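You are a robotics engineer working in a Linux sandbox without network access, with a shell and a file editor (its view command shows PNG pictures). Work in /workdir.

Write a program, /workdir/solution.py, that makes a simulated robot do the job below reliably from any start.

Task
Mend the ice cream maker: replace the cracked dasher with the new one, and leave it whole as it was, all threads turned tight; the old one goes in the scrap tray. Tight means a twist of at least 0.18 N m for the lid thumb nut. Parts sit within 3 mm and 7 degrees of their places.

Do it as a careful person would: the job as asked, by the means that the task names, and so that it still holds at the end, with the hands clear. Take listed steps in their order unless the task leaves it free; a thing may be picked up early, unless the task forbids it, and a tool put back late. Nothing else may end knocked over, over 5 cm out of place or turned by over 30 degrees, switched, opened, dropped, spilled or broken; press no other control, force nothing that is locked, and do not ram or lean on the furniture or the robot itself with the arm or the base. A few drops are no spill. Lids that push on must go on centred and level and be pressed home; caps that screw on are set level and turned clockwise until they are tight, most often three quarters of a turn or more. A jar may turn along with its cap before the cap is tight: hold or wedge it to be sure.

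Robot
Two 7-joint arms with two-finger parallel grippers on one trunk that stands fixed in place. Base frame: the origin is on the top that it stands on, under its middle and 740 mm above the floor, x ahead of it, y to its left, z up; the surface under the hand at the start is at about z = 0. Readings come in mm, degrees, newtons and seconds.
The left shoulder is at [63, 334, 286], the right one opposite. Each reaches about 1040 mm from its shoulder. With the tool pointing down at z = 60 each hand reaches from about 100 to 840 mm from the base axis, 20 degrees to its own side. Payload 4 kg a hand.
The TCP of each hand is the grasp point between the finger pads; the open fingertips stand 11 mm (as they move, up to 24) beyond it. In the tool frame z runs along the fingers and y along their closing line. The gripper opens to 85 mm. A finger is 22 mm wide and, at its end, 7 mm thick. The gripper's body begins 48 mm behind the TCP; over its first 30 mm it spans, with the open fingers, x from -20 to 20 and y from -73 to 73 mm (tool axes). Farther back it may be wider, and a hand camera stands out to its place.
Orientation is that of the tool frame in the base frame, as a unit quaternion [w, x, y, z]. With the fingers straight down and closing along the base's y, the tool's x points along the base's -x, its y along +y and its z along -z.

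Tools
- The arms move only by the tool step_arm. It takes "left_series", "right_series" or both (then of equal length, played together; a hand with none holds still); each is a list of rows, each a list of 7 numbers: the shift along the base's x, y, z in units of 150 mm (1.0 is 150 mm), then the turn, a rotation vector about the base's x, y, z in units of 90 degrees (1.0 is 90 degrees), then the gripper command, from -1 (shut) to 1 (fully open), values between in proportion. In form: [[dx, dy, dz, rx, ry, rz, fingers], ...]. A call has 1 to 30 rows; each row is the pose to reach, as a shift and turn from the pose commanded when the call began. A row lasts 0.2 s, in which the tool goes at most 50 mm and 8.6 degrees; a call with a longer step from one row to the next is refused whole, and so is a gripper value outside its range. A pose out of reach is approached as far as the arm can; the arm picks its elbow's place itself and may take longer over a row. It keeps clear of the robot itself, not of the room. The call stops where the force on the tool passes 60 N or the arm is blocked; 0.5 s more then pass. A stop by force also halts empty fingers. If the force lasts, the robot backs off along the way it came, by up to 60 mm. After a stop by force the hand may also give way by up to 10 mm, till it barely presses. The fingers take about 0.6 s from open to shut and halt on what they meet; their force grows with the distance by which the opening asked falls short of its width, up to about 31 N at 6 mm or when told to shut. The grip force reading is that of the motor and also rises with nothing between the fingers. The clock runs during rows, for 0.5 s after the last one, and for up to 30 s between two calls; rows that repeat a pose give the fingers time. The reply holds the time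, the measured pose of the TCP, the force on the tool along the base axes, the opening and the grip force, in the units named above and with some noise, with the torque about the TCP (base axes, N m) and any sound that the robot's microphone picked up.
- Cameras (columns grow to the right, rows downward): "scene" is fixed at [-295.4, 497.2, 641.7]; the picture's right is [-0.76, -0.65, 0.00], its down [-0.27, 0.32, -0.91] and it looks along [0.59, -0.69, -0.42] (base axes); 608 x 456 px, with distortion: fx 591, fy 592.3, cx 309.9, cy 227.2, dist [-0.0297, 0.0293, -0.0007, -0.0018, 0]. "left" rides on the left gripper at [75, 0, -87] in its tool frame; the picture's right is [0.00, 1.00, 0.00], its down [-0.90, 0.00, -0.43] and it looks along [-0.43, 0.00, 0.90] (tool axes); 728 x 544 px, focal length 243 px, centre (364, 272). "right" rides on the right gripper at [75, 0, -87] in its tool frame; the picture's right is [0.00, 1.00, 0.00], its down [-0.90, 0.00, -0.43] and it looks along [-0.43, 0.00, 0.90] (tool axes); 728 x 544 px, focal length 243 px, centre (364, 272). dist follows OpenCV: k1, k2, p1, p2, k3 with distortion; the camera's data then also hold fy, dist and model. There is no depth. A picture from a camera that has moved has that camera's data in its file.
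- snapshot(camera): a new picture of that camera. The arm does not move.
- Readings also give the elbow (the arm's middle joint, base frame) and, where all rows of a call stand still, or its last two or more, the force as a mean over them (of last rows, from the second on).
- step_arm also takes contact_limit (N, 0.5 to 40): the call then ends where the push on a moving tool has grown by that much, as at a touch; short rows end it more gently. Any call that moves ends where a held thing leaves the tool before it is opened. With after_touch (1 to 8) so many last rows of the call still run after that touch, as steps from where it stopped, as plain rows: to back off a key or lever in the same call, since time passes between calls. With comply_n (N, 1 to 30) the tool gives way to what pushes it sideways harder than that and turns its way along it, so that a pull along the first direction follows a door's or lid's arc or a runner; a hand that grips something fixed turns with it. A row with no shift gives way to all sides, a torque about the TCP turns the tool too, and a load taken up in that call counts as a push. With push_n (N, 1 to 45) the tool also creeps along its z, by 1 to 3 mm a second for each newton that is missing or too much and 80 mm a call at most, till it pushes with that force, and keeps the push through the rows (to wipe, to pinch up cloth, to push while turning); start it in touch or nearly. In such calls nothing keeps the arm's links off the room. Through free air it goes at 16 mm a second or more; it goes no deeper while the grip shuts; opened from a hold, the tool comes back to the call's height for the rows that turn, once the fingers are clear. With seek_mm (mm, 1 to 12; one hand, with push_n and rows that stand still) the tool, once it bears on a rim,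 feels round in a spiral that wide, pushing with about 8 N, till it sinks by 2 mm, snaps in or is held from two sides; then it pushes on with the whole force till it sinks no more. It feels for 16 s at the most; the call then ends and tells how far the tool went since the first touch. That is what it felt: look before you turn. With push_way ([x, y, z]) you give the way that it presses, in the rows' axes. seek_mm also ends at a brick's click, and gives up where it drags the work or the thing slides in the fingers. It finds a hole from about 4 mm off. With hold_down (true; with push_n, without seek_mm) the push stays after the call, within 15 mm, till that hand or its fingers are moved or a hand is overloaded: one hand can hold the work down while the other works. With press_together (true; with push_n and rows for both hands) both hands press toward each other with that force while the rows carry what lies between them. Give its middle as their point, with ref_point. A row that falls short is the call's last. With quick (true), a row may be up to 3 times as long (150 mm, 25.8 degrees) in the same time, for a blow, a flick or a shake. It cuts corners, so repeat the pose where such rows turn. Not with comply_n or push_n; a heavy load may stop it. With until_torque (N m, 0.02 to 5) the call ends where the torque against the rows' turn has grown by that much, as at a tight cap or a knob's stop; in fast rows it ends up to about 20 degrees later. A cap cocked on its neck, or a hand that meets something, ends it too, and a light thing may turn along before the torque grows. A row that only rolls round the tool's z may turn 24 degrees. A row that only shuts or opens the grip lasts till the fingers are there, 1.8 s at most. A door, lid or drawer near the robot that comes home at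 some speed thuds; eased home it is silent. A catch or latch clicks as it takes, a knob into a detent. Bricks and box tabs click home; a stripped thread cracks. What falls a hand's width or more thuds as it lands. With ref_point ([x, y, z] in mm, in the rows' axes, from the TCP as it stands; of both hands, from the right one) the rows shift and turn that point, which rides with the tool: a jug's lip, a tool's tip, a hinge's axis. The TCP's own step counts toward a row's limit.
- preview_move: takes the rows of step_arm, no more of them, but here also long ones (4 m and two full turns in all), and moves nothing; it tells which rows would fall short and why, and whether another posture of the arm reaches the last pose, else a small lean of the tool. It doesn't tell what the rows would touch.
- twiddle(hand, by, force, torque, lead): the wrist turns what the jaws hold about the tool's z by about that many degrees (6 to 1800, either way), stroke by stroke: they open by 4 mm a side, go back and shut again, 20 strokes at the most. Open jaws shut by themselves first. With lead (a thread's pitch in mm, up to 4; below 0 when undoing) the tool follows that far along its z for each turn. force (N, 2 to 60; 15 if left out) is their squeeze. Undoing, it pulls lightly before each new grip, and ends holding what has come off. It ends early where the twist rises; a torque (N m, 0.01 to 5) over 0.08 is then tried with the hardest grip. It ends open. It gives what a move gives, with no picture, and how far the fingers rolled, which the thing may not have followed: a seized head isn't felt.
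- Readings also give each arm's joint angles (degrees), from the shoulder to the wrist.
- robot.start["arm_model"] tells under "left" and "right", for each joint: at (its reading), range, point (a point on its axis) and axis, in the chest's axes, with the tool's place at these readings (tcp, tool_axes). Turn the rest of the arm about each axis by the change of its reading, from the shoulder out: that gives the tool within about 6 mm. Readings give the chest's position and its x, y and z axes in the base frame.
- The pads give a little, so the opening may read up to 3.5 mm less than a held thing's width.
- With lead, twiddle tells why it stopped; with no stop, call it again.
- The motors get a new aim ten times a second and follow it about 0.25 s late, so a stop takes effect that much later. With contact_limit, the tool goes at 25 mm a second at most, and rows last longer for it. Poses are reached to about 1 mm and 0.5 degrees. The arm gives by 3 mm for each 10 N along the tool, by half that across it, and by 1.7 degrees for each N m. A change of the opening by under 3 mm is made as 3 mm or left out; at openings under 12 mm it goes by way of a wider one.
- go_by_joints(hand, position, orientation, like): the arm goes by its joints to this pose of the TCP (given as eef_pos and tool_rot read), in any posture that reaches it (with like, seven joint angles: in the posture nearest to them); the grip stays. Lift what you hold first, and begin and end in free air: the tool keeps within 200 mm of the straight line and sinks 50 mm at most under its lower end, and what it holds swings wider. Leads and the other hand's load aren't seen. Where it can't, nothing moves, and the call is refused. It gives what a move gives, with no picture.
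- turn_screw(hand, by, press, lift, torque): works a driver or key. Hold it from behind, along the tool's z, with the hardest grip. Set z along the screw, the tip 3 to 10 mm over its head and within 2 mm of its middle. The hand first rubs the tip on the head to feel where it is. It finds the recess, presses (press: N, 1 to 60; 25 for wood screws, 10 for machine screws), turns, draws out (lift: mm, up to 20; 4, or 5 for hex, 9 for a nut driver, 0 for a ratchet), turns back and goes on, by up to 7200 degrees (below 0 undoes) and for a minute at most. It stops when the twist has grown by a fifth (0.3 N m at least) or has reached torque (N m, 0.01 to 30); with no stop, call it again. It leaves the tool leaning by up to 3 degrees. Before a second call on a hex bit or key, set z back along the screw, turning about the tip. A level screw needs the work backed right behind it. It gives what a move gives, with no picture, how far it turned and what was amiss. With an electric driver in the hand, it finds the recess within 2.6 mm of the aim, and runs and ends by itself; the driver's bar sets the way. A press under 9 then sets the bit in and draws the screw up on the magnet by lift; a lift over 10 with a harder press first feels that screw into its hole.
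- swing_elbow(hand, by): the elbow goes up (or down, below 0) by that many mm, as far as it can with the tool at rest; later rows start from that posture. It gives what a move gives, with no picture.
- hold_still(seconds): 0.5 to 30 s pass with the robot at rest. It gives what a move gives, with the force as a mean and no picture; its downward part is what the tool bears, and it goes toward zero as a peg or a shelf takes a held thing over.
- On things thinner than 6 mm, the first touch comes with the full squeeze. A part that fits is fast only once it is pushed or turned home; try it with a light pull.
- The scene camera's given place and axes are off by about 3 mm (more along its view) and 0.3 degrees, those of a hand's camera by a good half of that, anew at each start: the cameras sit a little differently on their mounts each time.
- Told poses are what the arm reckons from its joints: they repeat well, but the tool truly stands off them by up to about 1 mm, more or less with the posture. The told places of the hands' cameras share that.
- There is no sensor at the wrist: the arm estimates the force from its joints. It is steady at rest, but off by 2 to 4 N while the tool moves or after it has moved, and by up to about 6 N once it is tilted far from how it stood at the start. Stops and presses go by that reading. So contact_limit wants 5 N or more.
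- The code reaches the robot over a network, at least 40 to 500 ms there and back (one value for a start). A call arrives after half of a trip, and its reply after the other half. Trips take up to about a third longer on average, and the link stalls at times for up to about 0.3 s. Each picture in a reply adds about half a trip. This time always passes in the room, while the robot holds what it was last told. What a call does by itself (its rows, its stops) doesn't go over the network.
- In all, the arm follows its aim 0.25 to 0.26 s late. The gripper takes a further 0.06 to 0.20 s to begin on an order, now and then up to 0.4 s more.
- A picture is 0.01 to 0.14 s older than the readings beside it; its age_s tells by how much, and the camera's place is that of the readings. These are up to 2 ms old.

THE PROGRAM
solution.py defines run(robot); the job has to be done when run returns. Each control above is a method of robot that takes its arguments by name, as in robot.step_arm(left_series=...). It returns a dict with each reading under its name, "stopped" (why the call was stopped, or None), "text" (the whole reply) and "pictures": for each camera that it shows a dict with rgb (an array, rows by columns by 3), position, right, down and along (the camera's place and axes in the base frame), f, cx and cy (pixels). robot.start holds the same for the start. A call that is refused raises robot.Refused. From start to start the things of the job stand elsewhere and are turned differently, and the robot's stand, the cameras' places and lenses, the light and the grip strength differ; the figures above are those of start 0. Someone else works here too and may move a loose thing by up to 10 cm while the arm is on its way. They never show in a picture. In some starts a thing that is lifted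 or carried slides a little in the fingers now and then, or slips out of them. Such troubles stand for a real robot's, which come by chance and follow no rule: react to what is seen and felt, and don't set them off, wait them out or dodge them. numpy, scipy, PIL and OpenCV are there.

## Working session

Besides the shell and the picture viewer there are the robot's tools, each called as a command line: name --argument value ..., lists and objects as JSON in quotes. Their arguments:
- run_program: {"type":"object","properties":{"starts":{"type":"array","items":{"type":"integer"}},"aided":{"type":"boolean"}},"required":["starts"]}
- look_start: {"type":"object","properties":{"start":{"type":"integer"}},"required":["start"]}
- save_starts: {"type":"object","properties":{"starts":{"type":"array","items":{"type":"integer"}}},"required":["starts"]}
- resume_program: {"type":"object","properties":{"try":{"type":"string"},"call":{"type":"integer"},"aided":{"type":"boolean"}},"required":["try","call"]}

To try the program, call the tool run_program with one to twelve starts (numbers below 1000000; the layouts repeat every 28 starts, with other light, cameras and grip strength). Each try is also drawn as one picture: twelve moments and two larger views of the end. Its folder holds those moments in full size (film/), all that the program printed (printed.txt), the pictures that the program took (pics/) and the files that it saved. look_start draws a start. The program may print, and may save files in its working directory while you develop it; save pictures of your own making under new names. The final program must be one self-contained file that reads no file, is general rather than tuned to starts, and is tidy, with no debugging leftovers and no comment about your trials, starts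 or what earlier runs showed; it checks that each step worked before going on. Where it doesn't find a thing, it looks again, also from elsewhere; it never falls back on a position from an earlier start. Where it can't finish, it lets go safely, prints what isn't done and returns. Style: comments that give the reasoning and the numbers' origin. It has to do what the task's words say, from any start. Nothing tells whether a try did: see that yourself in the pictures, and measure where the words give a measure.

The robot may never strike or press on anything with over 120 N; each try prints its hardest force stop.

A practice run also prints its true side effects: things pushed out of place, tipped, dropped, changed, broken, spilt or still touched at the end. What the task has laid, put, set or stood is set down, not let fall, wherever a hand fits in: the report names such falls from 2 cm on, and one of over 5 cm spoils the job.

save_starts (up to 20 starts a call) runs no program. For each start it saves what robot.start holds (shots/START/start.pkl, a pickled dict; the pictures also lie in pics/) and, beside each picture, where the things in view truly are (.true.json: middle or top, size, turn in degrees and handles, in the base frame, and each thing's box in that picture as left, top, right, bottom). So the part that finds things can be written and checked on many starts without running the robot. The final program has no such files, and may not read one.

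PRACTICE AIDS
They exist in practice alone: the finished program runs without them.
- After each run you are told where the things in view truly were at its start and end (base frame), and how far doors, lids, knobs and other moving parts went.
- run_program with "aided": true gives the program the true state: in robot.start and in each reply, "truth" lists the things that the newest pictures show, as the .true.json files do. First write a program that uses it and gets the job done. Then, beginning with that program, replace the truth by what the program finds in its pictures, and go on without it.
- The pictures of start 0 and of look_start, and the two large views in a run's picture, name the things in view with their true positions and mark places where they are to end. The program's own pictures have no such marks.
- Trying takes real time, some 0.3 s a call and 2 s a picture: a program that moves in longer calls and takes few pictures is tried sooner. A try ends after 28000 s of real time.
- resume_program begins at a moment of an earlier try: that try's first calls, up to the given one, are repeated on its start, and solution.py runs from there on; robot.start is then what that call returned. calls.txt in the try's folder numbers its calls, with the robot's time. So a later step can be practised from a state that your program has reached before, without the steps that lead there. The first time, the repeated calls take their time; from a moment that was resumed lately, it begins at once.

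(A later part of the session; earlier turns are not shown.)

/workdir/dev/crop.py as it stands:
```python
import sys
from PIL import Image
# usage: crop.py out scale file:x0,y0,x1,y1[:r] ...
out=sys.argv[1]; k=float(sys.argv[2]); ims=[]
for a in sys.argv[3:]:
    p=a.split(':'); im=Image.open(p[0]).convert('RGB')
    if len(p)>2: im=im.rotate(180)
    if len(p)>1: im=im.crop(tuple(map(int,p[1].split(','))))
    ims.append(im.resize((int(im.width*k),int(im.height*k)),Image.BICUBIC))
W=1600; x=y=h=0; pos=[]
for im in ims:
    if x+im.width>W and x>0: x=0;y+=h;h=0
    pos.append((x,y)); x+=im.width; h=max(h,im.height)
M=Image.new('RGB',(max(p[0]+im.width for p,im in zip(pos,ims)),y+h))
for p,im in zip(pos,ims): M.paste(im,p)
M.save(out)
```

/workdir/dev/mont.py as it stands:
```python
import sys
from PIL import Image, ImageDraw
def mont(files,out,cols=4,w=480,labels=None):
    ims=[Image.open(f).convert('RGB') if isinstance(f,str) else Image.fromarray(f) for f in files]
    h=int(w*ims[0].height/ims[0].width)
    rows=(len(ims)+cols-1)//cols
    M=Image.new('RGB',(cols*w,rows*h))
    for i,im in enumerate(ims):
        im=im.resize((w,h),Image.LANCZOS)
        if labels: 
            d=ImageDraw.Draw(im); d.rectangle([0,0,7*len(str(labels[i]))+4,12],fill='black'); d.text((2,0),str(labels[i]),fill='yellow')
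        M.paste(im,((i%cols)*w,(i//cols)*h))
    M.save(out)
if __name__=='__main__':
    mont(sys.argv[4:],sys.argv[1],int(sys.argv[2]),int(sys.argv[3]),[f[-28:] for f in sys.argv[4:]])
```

```bash
cd /workdir; for s in 11 2 3; do echo "--- $s"; grep -B6 -A1 'TROUBLE' runs/019_start$s/log.txt | cut -c1-250 | head -12; done; echo --- 12; sed -n '/==== put in the new/,/TROUBLE/p' runs/019_start12/log.txt | cut -c1-200 | head -50; echo --- 13; sed -n '/==== take off the crank/,/==== take off the first/p' runs/019_start13/log.txt | cut -c1-200; grep 'truth - ' runs/019_start13/log.txt | grep -v tub | head -30; echo --- 15;  grep 'truth - ' runs/019_start15/log.txt | grep -v tub
```

```text
--- 11
122 300.0 r move<approach<take [ 374.1 -400.5  196.5] [  -0.1  -30.2 -162.9] f [-0.8  0.2  0.8] tz 0.01 gap 34.6 q [-3 30  0 96 10 82 16]
123 303.0 r feel<approach<take [ 374.1 -400.5  151.7] [  -0.1  -30.2 -162.9] f [-1.   0.2  1.7] tz 0.0 gap 34.6 q [-3 34  0 99 10 76 15]
124 304.8 r jaws<grip<take [ 374.  -400.5  151.4] [  -0.1  -30.2 -162.9] f [-0.9  0.7  1.9] tz 0.03 gap 9.9 q [-3 34  0 99 10 75 15]
125 308.9 r feel<lift<take [ 373.5 -400.3  230.1] [  -0.1  -30.1 -163. ] f [-1.2  0.5 -0.9] tz 0.04 gap 0.0 q [-3 27  0 94 10 88 17] stopped in row 17 (right hand): the held thing left the tool; the commanded pose is now the measured one
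126 311.8 r feel<lift<take [ 373.9 -400.6  248.4] [  -0.1  -30.1 -163. ] f [-0.8  1.7 -0.8] tz 0.0 gap 0.0 q [-3 26  0 92 10 91 18]
127 312.9 r lift<take<set_down [ 373.3 -400.2  286.5] [  -0.  -30. -163.] f [-0.7 -0.1 -0.2] tz -0.05 gap 0.0 q [-3 24  0 88 10 97 19]
!!!! TROUBLE the cracked dasher slipped out of the fingers
128 314.7 r jaws<back_off<attempt [ 373.4 -400.5  286.3] [  -0.1  -30.1 -163. ] f [-0.7 -0.1 -0.2] tz -0.05 gap 23.9 q [-3 24  0 88 10 97 19]
--- 2
 10  28.8 r feel<approach<take [ 220.9 -119.2  179.8] [   0.1   -0.  -142.1] f [-0.9  0.5  1.1] tz 0.11 gap 56.4 q [ 48   5  -4 128   1  47 -15]
 11  30.7 r jaws<grip<take [ 220.8 -119.3  179.8] [   0.1   -0.1 -142.1] f [-1.2  0.5  1.3] tz 0.12 gap 31.9 q [ 48   5  -4 128   1  47 -15]
 12  32.2 r feel<lift<take [ 221.1 -119.4  197.1] [   0.1   -0.  -142.1] f [0.3 0.8 0.6] tz 0.0 gap 31.9 q [ 48   3  -4 126   0  51 -15]
 13  33.2 r lift<take<set_down [ 220.1 -120.2  239.9] [   0.1   -0.1 -142.1] f [-0.1  0.9  0.4] tz 0.11 gap 31.9 q [ 48  -1  -5 121   0  60 -14]
 14  34.4 r travel<go<bring [ 220.6 -120.   279.9] [   0.1   -0.  -142.1] f [-1.2 -0.6 -1. ] tz 0.05 gap 31.9 q [ 47  -4  -5 115   0  68 -14]
 15  36.3 r swing<travel<go [ 310.  -147.7  200.2] [   0.5   -0.3 -138.4] f [-1.7 -0.1 -0.5] tz -0.14 gap 0.0 q [ 38   8   2 119   0  52   5] heard: thud stopped (right hand): the held thing left the tool; the commanded pose is now the measured one
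!!!! TROUBLE the crank slipped out of the fingers
 16  37.8 r jaws<back_off<attempt [ 309.9 -146.8  200.7] [   0.2   -0.2 -138.3] f [-1.9 -1.3 -0.3] tz -0.1 gap 23.9 q [ 38   8   2 119   0  53   6]
--- 3
106 246.3 r move<approach<take [ 330.2 -184.4  195.9] [   0.     0.  -164.9] f [0.5 1.  1.4] tz 0.04 gap 60.5 q [ 27   8  -1 120   0  51 -13]
107 248.9 r feel<approach<take [ 330.3 -183.8  150.7] [   0.     0.  -164.9] f [1.2 2.1 0.7] tz -0.06 gap 60.5 q [ 27  14  -1 125   0  42 -14]
108 250.9 r jaws<grip<take [ 330.3 -183.8  150.8] [   0.     0.  -164.9] f [1.2 0.6 0.1] tz -0.09 gap 36.0 q [ 27  14  -1 125   0  42 -14]
109 253.1 r feel<lift<take [ 330.1 -183.4  193.5] [   0.     0.1 -164.9] f [1.6 1.5 2.4] tz -0.08 gap 4.3 q [ 27   9  -1 121   0  51 -14] stopped in row 9 (right hand): the held thing left the tool; the commanded pose is now the measured one
110 255.2 r feel<lift<take [ 330.  -183.2  205.8] [   0.     0.1 -164.9] f [0.9 3.8 0.7] tz -0.25 gap 0.0 q [ 27   8  -1 119   0  53 -14]
111 256.3 r lift<take<set_down [ 329.9 -183.4  251.1] [   0.     0.2 -164.9] f [ 0.3  2.  -0.1] tz 0.0 gap 0.0 q [ 27   4  -1 114   0  62 -14]
!!!! TROUBLE the lid slipped out of the fingers
112 257.6 r jaws<back_off<attempt [ 329.8 -183.5  250.9] [   0.     0.1 -164.9] f [0.5 1.6 0. ] tz -0.04 gap 23.9 q [ 27   4  -1 114   0  62 -14]
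--- 12
==== put in the new dasher call 146
147 300.4 r travel<go<approach [268.6 -17.  176.7] [-0.  20.9 95.2] f [ 1.2 -2.8 -2. ] tz -0.15 gap 33.9 q [  66   30    2   96   10   73 -154]
148 306.7 r swing<swing<travel [ 351.5 -357.5  200.9] [  9.4  -3.7 138.4] f [ 1.6 -0.7 -2. ] tz -0.11 gap 33.9 q [  1  12   2 115   5  62 -43]
149 313.1 r swing<swing<travel [ 144.6 -517.9  197.9] [   0.1   -0.1 -177.9] f [ 1.  -0.8 -2.7] tz -0.02 gap 33.9 q [-65  -5   0 134   0  51  68]
150 314.7 r jaws<approach<take [ 144.2 -518.1  197.7] [  -0.    -0.1 -177.9] f [ 1.8 -1.1 -1. ] tz 0.02 gap 85.0 q [-65  -5   1 134   0  51  68]
151 LOOK look012.png right look<approach<take
   truth - believed dasher holder [0. 0. 0.] [0. 0. 0.] tilt 0
152 316.1 r move<approach<take [ 143.6 -518.1  182.8] [  -0.    -0.1 -177.9] f [-0.9 -1.6 -0.9] tz 0.02 gap 34.3 q [-65  -3   1 136   0  47  68]
153 318.6 r feel<approach<take [ 144.1 -517.7  138.2] [  -0.1   -0.1 -177.9] f [ 0.1 -1.  -0.8] tz 0.13 gap 34.3 q [-65   4   1 142   0  35  68]
154 320.0 r jaws<grip<take [ 144.1 -517.7  138.2] [  -0.1   -0.1 -177.9] f [-0.1 -0.9 -0.8] tz 0.13 gap 10.1 q [-65   4   1 142   0  35  68]
155 321.4 r feel<lift<take [ 144.2 -517.6  153.2] [  -0.1   -0.1 -177.9] f [ 0.1 -1.6 -3.5] tz -0.23 gap 10.1 q [-65   1   1 140   0  39  68]
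156 322.3 r lift<take<insert [ 143.6 -517.   198.6] [  -0.1   -0.1 -177.9] f [ 0.8 -1.  -2.1] tz -0.27 gap 10.1 q [-64  -5   2 134   0  51  68]
157 330.3 r swing<travel<go [ 283.8 -305.3  325. ] [ -0.1  -0.1 111.3] f [-0.1 -0.6 -0.6] tz -0.08 gap 10.1 q [  3 -11  -2 113  -1  78 -74]
158 331.5 r swing<travel<go [ 283.4 -307.3  285.1] [ -0.1  -0.1 111.3] f [ 2.6 -1.6 -0.3] tz 0.11 gap 10.1 q [  2 -10  -2 120  -1  70 -73]
159 LOOK look013.png right look<bring<insert
   truth - believed new dasher [0.9 0.4 0.1] [ 0.1 -0.  -0.3] tilt 0
   truth - believed tub [0. 0. 0.] [0. 0. 0.] tilt 0
160 332.4 r move<insert<fit [ 283.4 -307.2  285.4] [ -0.1  -0.1 111.3] f [ 2.5 -1.5 -0.3] tz 0.1 gap 10.1 q [  2 -10  -2 119  -1  70 -73]
161 333.2 r move<insert<fit [ 282.9 -306.8  252.1] [ -0.1  -0.1 111.3] f [ 0.1 -1.9 -1. ] tz 0.06 gap 10.1 q [  2  -8  -3 124   0  63 -74]
162 339.5 r feel<insert<fit [ 283.7 -306.9  167.6] [ -0.1  -0.1 111.3] f [ 1.5 -1.5 -1.3] tz 0.05 gap 10.1 q [  2   1  -3 136   0  43 -74]
163 341.8 r feel<insert<fit [ 282.8 -306.7  150.1] [ -0.1  -0.1 111.3] f [ 0.6 -1.3 -1.4] tz -0.01 gap 10.1 q [  2   4  -3 138   0  38 -74] TOUCH
164 343.2 r jaws<release<fit [ 282.8 -306.7  150. ] [ -0.1  -0.1 111.3] f [ 0.8 -1.5 -1.8] tz -0.01 gap 34.3 q [  2   4  -3 138   0  38 -74]
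165 344.5 r release<fit<step2 [ 283.7 -307.1  210.2] [ -0.2  -0.1 111.3] f [ 1.5 -0.9 -2.2] tz -0.1 gap 34.3 q [  2  -4  -3 130   0  54 -74]
==== put on the lid call 165
166 345.8 r travel<go<approach [ 283.  -306.9  250.4] [ -0.2  -0.1 111.3] f [ 1.2 -0.3 -2.6] tz -0.23 gap 34.3 q [  2  -8  -3 125  -1  63 -73]
167 349.3 r swing<travel<go [ 550.4 -571.    95.5] [  0.    0.  135.1] f [ 2.1 -1.7 -1.9] tz 0.06 gap 34.3 q [-26  44   0  82   0  54 -19]
168 350.9 r jaws<approach<take [ 550.  -570.1   95.8] [ -0.    0.1 135.1] f [ 0.1 -1.5 -1.1] tz 0.05 gap 85.0 q [-26  44   0  82   0  54 -19]
169 LOOK look014.png right look<approach<take
   truth - believed lid [1. 1. 0.] [0. 0. 0.] tilt 0
170 352.3 r move<approach<take [ 550.9 -569.    81. ] [ -0.    0.1 135.1] f [ 0.4 -2.5 -3. ] tz -0.04 gap 60.5 q [-26  45   0  83   0  52 -19]
171 354.9 r feel<approach<take [ 551.3 -569.2   35.7] [ -0.    0.1 135.1] f [ 0.8 -2.2 -0.9] tz 0.06 gap 60.5 q [-26  49   0  84   0  46 -19]
172 356.8 r jaws<grip<take [ 551.1 -569.2   35.5] [  0.1   0.1 135. ] f [ 1.9 -2.8 -1.9] tz -0.08 gap 36.0 q [-26  49   0  84   0  46 -19]
173 357.7 r lift<take<insert [ 550.1 -568.9   96. ] [  0.1   0.  135.1] f [ 0.8 -1.9 -1.8] tz -0.14 gap 36.0 q [-26  44   0  82   0  54 -19]
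174 359.8 r travel<go<bring [ 550.4 -568.7  286.7] [  0.1   0.  135.1] f [ 0.6 -2.  -2.6] tz 0.0 gap 36.0 q [-26  34   1  64   0  83 -19]
175 362.6 r swing<swing<travel [ 449.8 -308.   318. ] [  0.2   0.1 123.3] f [ 2.3 -2.8 -2.7] tz -0.13 gap 36.0 q [  2  12  -2  91   1  77 -60]
176 365.5 r swing<swing<travel [ 246.4 -212.4  289.3] [ -0.1   0.2 111.2] f [-0.1 -1.  -2.2] tz 0.0 gap 36.0 q [  30  -11   -2  119    0   71 -101]
177 366.6 r swing<travel<go [ 247.  -213.9  249.9] [ -0.1   0.2 111.2] f [ 0.1 -1.  -2.7] tz 0.15 gap 36.0 q [  30   -8   -2  125    0   63 -100]
178 LOOK look015.png right look<bring<insert
   truth - believed lid [-0.1 -0.3  0.6] [-0.   0.2 -0.2] tilt 0
   truth - believed tub [0. 0. 0.] [0. 0. 0.] tilt 0
179 368.1 r move<insert<fit [ 282.6 -307.7  250. ] [ -0.1   0.3 111.1] f [ 1.3 -2.  -2.4] tz 0.07 gap 36.0 q [ 21  -8  13 125   2  63 -78]
180 369.1 r move<insert<fit [ 283.2 -307.7  210.5] [ -0.1   0.2 111.1] f [ 0.9 -1.9 -3.8] tz 0.03 gap 36.0 q [ 20  -5  14 131   2  54 -76]
181 370.5 r feel<insert<fit [ 283.6 -307.5  203.5] [ -0.1   0.2 111.2] f [ 0.5 -1.9 -3.5] tz -0.06 gap 36.0 q [ 20  -4  14 132   1  52 -76] TOUCH
182 371.7 r feel<insert<fit [ 283.2 -307.2  203. ] [ -0.1   0.2 111.2] f [-1.  -0.7 -1.7] tz -0.04 gap 36.0 q [ 20  -4  13 132   1  52 -76] TOUCH
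183 372.4 r insert<fit<step2 [ 282.9 -307.4  207.1] [ -0.1   0.2 111.2] f [ 0.3 -2.1 -3.2] tz -0.18 gap 36.0 q [ 20  -4  13 131   2  53 -76]
184 373.2 r move<insert<fit [ 282.9 -307.4  208.1] [ -0.1   0.2 111.8] f [-0.5 -2.  -3.6] tz -0.27 gap 36.0 q [ 20  -4  13 131   2  53 -76]
185 374.5 r feel<insert<fit [ 283.6 -307.4  203.1] [ -0.1   0.3 111.8] f [ 1.2 -1.2 -1. ] tz -0.06 gap 36.0 q [ 20  -4  13 132   1  52 -76] TOUCH
186 375.8 r feel<insert<fit [ 283.5 -307.1  202.2] [ -0.2   0.5 111.6] f [ 0.9 -3.  -3.1] tz -0.05 gap 36.0 q [ 20  -4  13 132   2  52 -76] TOUCH
187 376.6 r insert<fit<step2 [ 283.  -307.3  206.7] [  0.2   0.1 111.6] f [ 1.  -2.9 -3.9] tz -0.18 gap 36.0 q [ 20  -4  13 131   1  53 -76]
188 377.3 r move<insert<fit [ 283.2 -307.4  207.3] [  0.2   0.1 110.1] f [ 0.8 -1.4 -3. ] tz -0.22 gap 36.0 q [ 20  -4  13 131   1  53 -77]
--- 13
==== take off the crank call 5
  6  21.3 l swing<travel<go [250.2 330.5 399.6] [  0.1  -0.1 179.9] f [ 0.7 -0.5  3.4] tz 0.04 gap 85.1 q [  0 -17   0 103   0  94   0]
  7  26.2 r swing<travel<go [ 222.8 -149.6  240.2] [  0.    0.  -76.1] f [-0.1  1.6  0.7] tz 0.11 gap 85.1 q [ 52  -4   4 124   0  60  56]
  8 LOOK look002.png right look<approach<take
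   truth - believed tub [0. 0. 0.] [0. 0. 0.] tilt 0
  9  27.9 r move<approach<take [ 222.9 -149.4  225.2] [  0.    0.  -76.1] f [-1.6  0.1  0.4] tz 0.23 gap 56.2 q [ 52  -3   4 126   0  57  56]
 10  30.5 r feel<approach<take [ 223.3 -149.1  179.9] [  0.    0.  -76.1] f [-1.4  0.8  2.6] tz 0.19 gap 56.2 q [ 51   2   4 132   0  46  56]
 11  32.5 r jaws<grip<take [ 223.1 -149.2  179.8] [ -0.2   0.  -76.1] f [-1.5  0.7  2.6] tz 0.19 gap 31.9 q [ 51   2   4 132   0  46  56]
 12  33.9 r feel<lift<take [ 223.1 -148.9  197.4] [ -0.2   0.  -76.1] f [-0.4  0.2  0.7] tz -0.2 gap 31.9 q [ 51   0   3 129   0  51  56]
 13  35.0 r lift<take<set_down [ 222.3 -149.5  240.1] [  0.    0.  -76.1] f [ 0.6  0.5 -0.1] tz -0.26 gap 31.9 q [ 51  -4   3 124   0  60  56]
 14  36.2 r travel<go<bring [ 222.7 -149.   279.5] [ -0.2   0.  -76.1] f [ 1.3 -0.5  2.1] tz -0.1 gap 31.9 q [ 50  -7   2 118   0  69  56]
 15  39.0 r swing<travel<go [ 400.1 -150.8   86.7] [  -0.2    0.3 -135.2] f [ 1.4 -1.3  1.3] tz 0.17 gap 31.9 q [ 28  29   1 116  -1  35  18]
 16 LOOK look003.png right look<bring<set_down
   truth - believed crank [-1.4 -1.6 -2.9] [-0.3  0.2  0.1] tilt 5
 17  40.1 r move<set_down<park [ 401.1 -148.1   69.5] [  -0.2    0.3 -135.1] f [ 0.4 -0.9  0. ] tz 0.15 gap 31.9 q [ 28  31   0 117  -1  32  18]
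 18  42.2 r feel<set_down<park [ 400.8 -148.5   35.6] [  -0.2    0.3 -135.1] f [-0.1  0.1  0.4] tz 0.19 gap 31.9 q [ 28  36   0 118  -1  26  18]
 19  44.0 r feel<set_down<park [ 401.6 -148.3   30.3] [  -0.1    0.3 -135.1] f [0.4 0.  1.6] tz 0.01 gap 31.9 q [ 28  36   0 118  -1  25  18] TOUCH
 20  45.5 r jaws<release<set_down [ 401.6 -148.3   30.2] [  -0.1    0.3 -135.1] f [0.3 0.  0.9] tz 0.01 gap 56.2 q [ 28  36   0 118  -1  25  18]
 21  47.0 r release<set_down<park [ 401.5 -148.1   90.7] [  -0.1    0.4 -135.1] f [1.  0.2 1. ] tz -0.34 gap 56.2 q [ 28  29   0 116  -1  35  18]
==== take off the first thumb nut call 21
   truth - believed crank [-1.4 -1.6 -2.9] [-0.3  0.2  0.1] tilt 5
   truth - believed first thumb nut [-0.6  0.2  0.5] [0. 0. 0.] tilt 0
   truth - believed second thumb nut [-0.5 -0.1 -0. ] [0. 0. 0.] tilt 0
   truth - believed lid [0.2 0.2 0.5] [-0.1 -0.  -0.1] tilt 0
   truth - believed cracked dasher [-34.3 -66.3 -63.6] [-71.4  38.    0. ] tilt 81
   truth - believed scrap tray [0. 0. 0.] [0. 0. 0.] tilt 0
   truth - believed dasher holder [0. 0. 0.] [0. 0. 0.] tilt 0
   truth - believed new dasher [ 0.4 -0.4 -0.2] [-0.2  0.  -3.4] tilt 0
   truth - believed lid [1. 0. 0.] [0. 0. 0.] tilt 0
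   truth - believed lid [ 0.1  0.1 -0.1] [ 0.  -0.2  0.2] tilt 0
   truth - believed first thumb nut [0. 0. 0.] [0. 0. 0.] tilt 0
   truth - believed first thumb nut [-0.1  0.2  0.6] [0. 0. 0.] tilt 0
   truth - believed second thumb nut [-1.  0.  0.] [0. 0. 0.] tilt 0
   truth - believed second thumb nut [-99.  15.   0.] [0. 0. 0.] tilt 0
   truth - believed second thumb nut [0. 0. 0.] [0. 0. 0.] tilt 0
   truth - believed second thumb nut [ 0.2 -0.3  2.7] [0. 0. 0.] tilt 0
   truth - believed crank [-3.1 -3.1  0. ] [0. 0. 0.] tilt 18
   truth - believed crank [-0.4  0.7 -3.2] [-0.   0.1  0. ] tilt 19
   truth - believed crank [ 0.2 -0.2 -1.2] [ 0.3 -0.1  0.1] tilt 21
   truth - believed crank [-0.1 -1.  -1.3] [0.6 0.1 0. ] tilt 21
   truth - believed crank [ 0.   0.2 -0.2] [-0.9  0.1 -0.2] tilt 22
   truth - believed crank [ 0.6  0.2 -1.2] [-0.9 -0.3 -0.3] tilt 22
   truth - believed crank [0.5 0.4 0.1] [-0.9 -0.3 -0.2] tilt 22
--- 15
   truth - believed crank [ 0.9 -1.1 -2.8] [ 0.1  0.1 -0.2] tilt 4
   truth - believed first thumb nut [-0.2  1.   0.9] [0. 0. 0.] tilt 2
   truth - believed second thumb nut [ 0.7 -0.7  2.2] [0. 0. 0.] tilt 0
   truth - believed lid [ 2.3 -0.7 -0.7] [-0.2 -0.1 -0. ] tilt 0
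   truth - believed cracked dasher [ 18.8 -74.6 -63.3] [-79.2 -17.   -0.1] tilt 81
   truth - believed scrap tray [0. 0. 0.] [0. 0. 0.] tilt 0
   truth - believed dasher holder [0. 0. 0.] [0. 0. 0.] tilt 0
   truth - believed new dasher [ 0.9 -0.3  0.5] [ 0.   0.1 -0.1] tilt 0
   truth - believed lid [0. 1. 0.] [0. 0. 0.] tilt 0
   truth - believed lid [ 1.3 -1.1  0.8] [-0.1  0.1 -0.1] tilt 0
   truth - believed first thumb nut [0. 1. 0.] [0. 0. 0.] tilt 0
   truth - believed first thumb nut [ 0.7 -0.6  0.8] [0. 0. 0.] tilt 1
   truth - believed second thumb nut [0. 0. 0.] [0. 0. 0.] tilt 0
   truth - believed second thumb nut [-0.2 -0.5 -0.4] [0. 0. 0.] tilt 0
   truth - believed crank [0.9 1.9 0. ] [0. 0. 0.] tilt 0
   truth - believed crank [ 0.  -0.6  0.1] [ 0. -0. -1.] tilt 0
```

```bash
cd /workdir && python3 dev/mont.py dev/m1.png 3 600 $(ls runs/019_start2/look*.png | tail -2) $(ls runs/019_start11/look*.png | tail -2) runs/019_start12/look015.png runs/019_start13/look003.png; ls runs/019_start13/
```

```text
calls.txt
film
film.png
log.txt
look000.png
look001.png
look002.png
look003.png
look004.png
look005.png
look006.png
look007.png
look008.png
look009.png
look010.png
look011.png
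look012.png
look013.png
look014.png
look015.png
look016.png
look017.png
look018.png
look019.png
look020.png
look021.png
look022.png
look023.png
look024.png
look025.png
look026.png
look027.png
look028.png
looks.pkl
pics
printed.txt
solution.py
start.pkl
```

View /workdir/dev/m1.png

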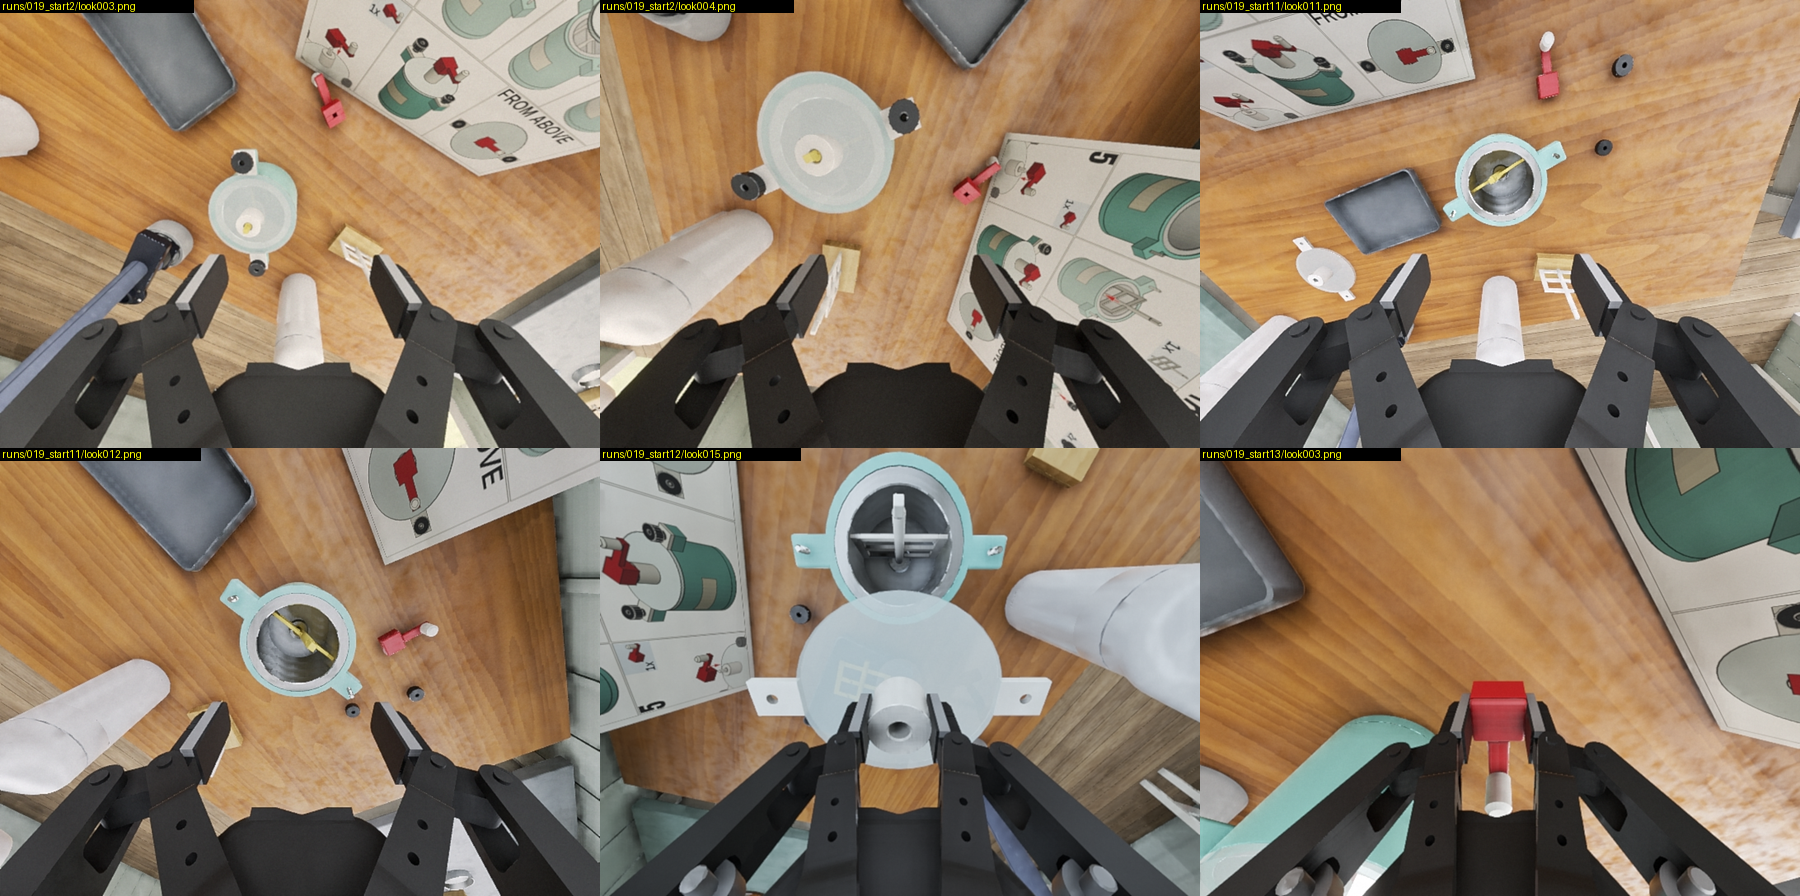

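```bash
cd /workdir && python3 dev/mont.py dev/m1.png 6 330 $(for s in runs/017_start{1,7,10,22} runs/019_*; do echo $s/look000.png $s/look001.png; done)
```

```text
(no output)
```

View /workdir/dev/m1.png

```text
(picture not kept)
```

```bash
cd /workdir && python3 dev/mont.py dev/m2.png 5 400 $(ls runs/019_start9/look*.png | tail -n +3)
```

```text
(no output)
```

View /workdir/dev/m2.png

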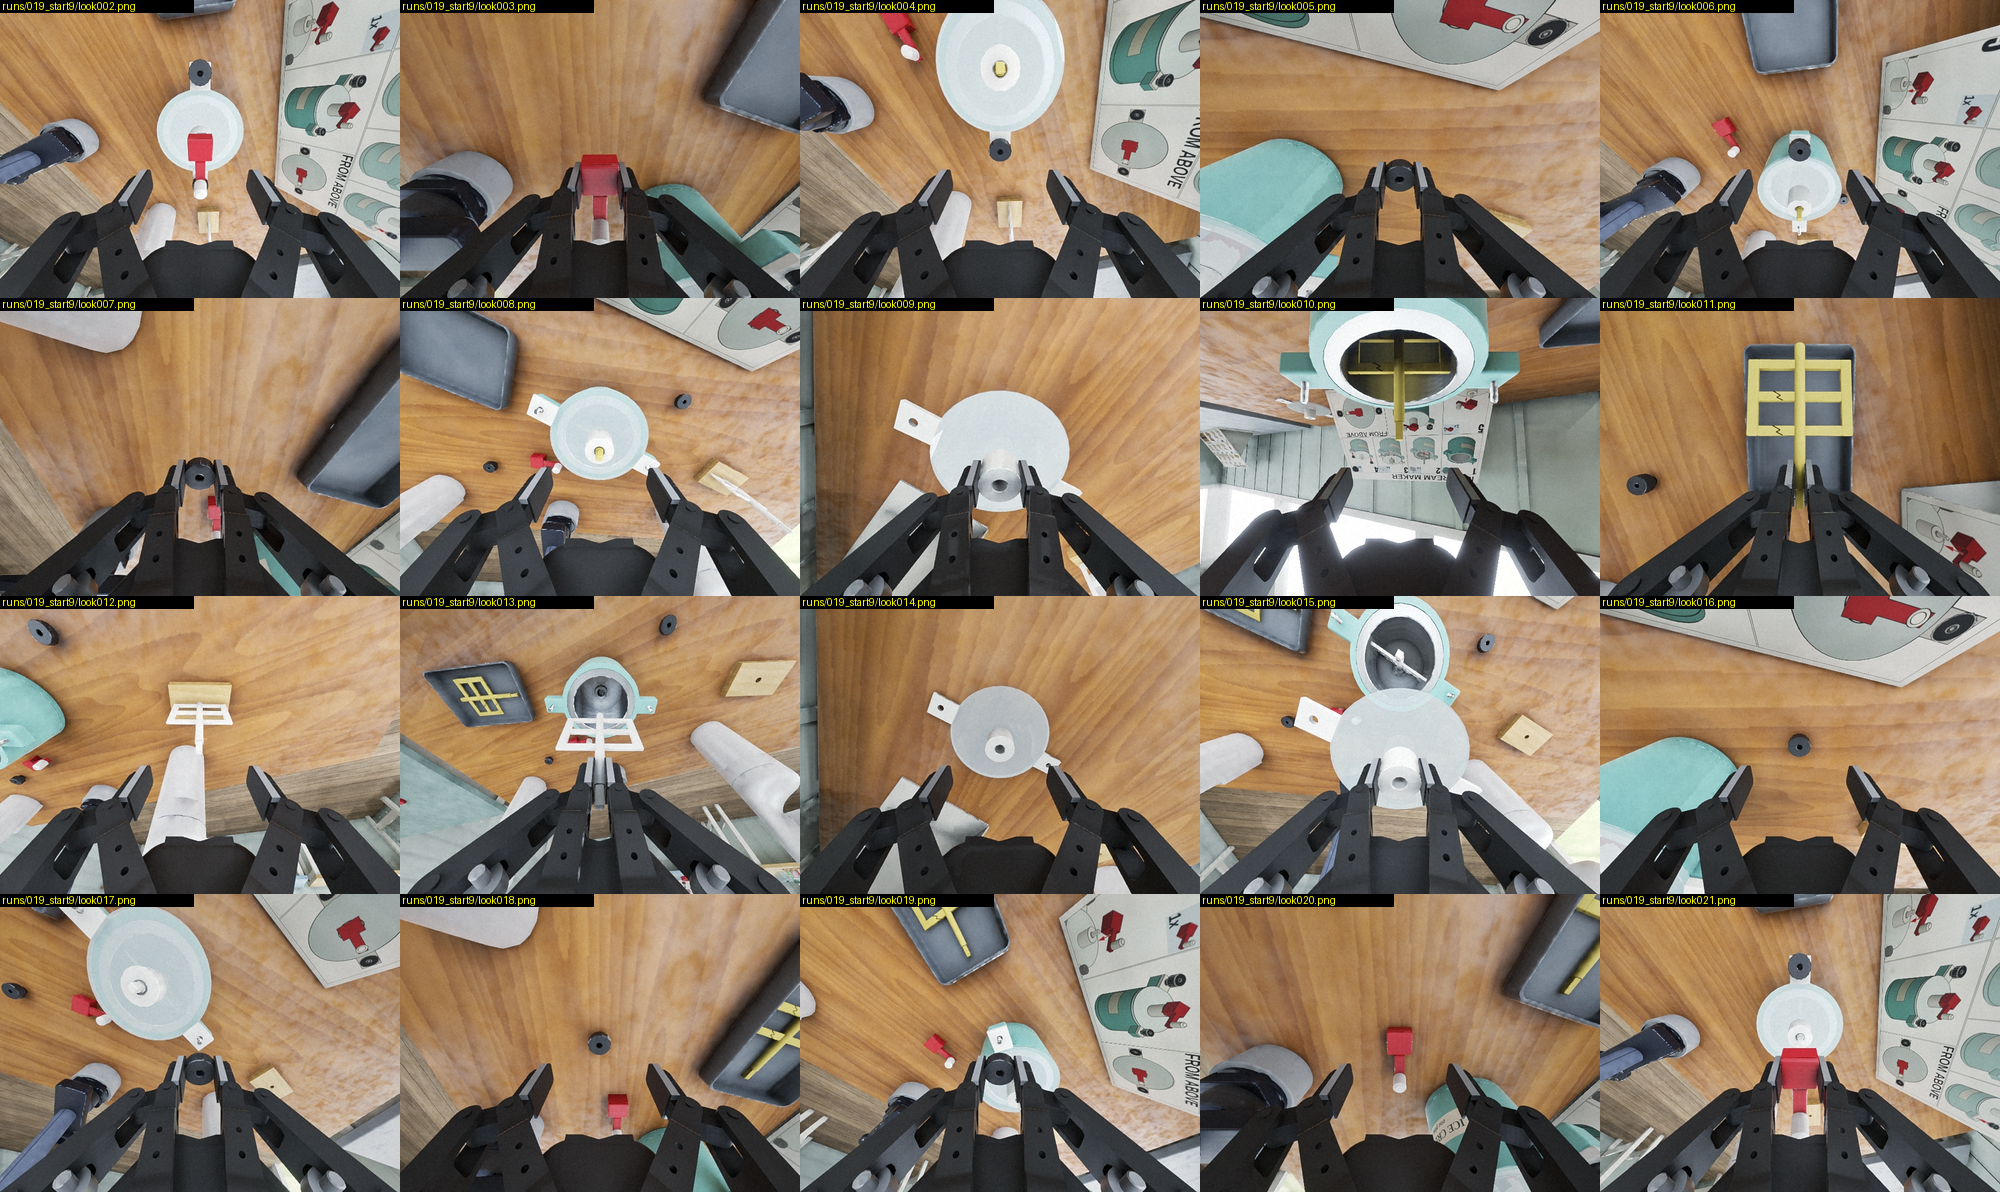

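```bash
cd /workdir && python3 dev/mont.py dev/m1.png 6 330 shots/22/pics/000_left.png runs/017_start22/look*.png; python3 - <<'E'
import cv2,glob,pickle,numpy as np
for d in sorted(glob.glob('/workdir/runs/01[5-9]*')):
    try: L=pickle.load(open(d+'/looks.pkl','rb'))
    except: continue
    print(d[-11:], ' '.join('%s%d'%(l['camera'][0],np.median(cv2.imread(d+'/'+l['file'])[:300,:,2])) for l in L))
E
python3 dev/crop.py dev/m2.png 3 runs/019_start9/look011.png:250,60,480,330 runs/019_start9/look010.png:130,0,420,270 runs/019_start9/look011.png:40,300,120,380 runs/019_start9/look012.png:30,30,130,110 runs/019_start2/look004.png:410,170,510,260 runs/019_start9/look013.png:250,90,480,330
```

```text
015_start28 l185 r172 r181 r165 r194 r153 r183 r155 r168 r187 r157 r164 r167 r160 r171 r157 r183
016_start31 l164 r196 r185 r190 r206 r184 l165 l147 r188 r171 r183 r192 r177 r173 r190 r198 r191
016_start35 r154 l155 l154 l159 l185 l186 l158 l179 l172
/017_start1 l155 r167 l177 l133 l174 l168 r166 r164 r167 r172 l142 l117 r166 r185 r187 r184 l177 l156 r170 r164 l131 l157
017_start10 l160 r184 r201 r203 r195 r188 r194 r189 r189 r202 l208 l166 r212 r207 r206 r184 r189 r211 r210 r199 r208 r189
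017_start11 l158 r204 r191 r176 r214 r196 r209 r180 r194 r179 r194
017_start22 l255 r173 r187 r161 l255 l255 l255 l254 l255 l248 r149
/017_start4 l150 r196 l172 l158 l176 l149 l171 l146 l170 l130 r187
/017_start7 r131 l155 l158 l160 l171 l174 l159 l153 l177 l137 l138 l148 l168 l172 l145 l165 l173 l172 l174 l165 l171 l165
019_start11 l158 r203 r191 r176 r215 r196 r214 r184 r192 r196 r176 r190 r163
019_start12 l139 r160 r170 r170 l169 l157 r153 r185 r171 r139 r158 r160 r173 r158 r136 r164 r173 r163 r168 r167 r169
019_start13 l198 r177 r151 r168 l206 l196 r169 r166 r194 r177 r150 r156 r174 r166 r174 r183 l168 l183 r157 r169 l182 l180 l180 l178 l194 l194 l192 l172 l187
019_start14 l175 r150 r157 r158 r163 r165 r157 r155 r150 r156 r162 r139 r166 r157 r155 r159 r159 r173 r147 r152 r161 r162
019_start15 l164 r188 r177 r185 l183 l160 l166 l160 r166 r179 r162 r145 r176 r174 r171 r180 l160 l182 l165 l169 r177 r174
/019_start2 l173 r196 r188 r191 r174
/019_start3 l152 r173 r159 r149 r165 r169 l163 l141 r164 r156 r149
/019_start4 l151 r196 l171 l166 l172 l152 l162 l148 l177 l141 r181 r172 r180 r207 r146 r192 l156 l184 l150 l176 l166 l174
/019_start5 l165 r192 r199 r184 r193 r184 r175 r188 r180 r195 r185 r185 r200 r194 r182 r204 r165 r203 r177 r191 r183 r188
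/019_start6 l170 r192 r171 r164 l166 l154 l168 l157 l170 l153 r164 r169 r188 r178 l151 l151 l152 l171 l139 l181 r170 r197
/019_start8 l150 r165 r174 r164 r177 r164 r167 r149 r164 r127 r153 r172 r171 r172 r128 r179 r178 r176 r144 r165 r178 r163
/019_start9 r191 l157 r184 r159 r187 r174 r175 r178 r189 r191 r162 r160 r199 r178 r177 r195 r184 r180 r180 r183 r162 r182
```

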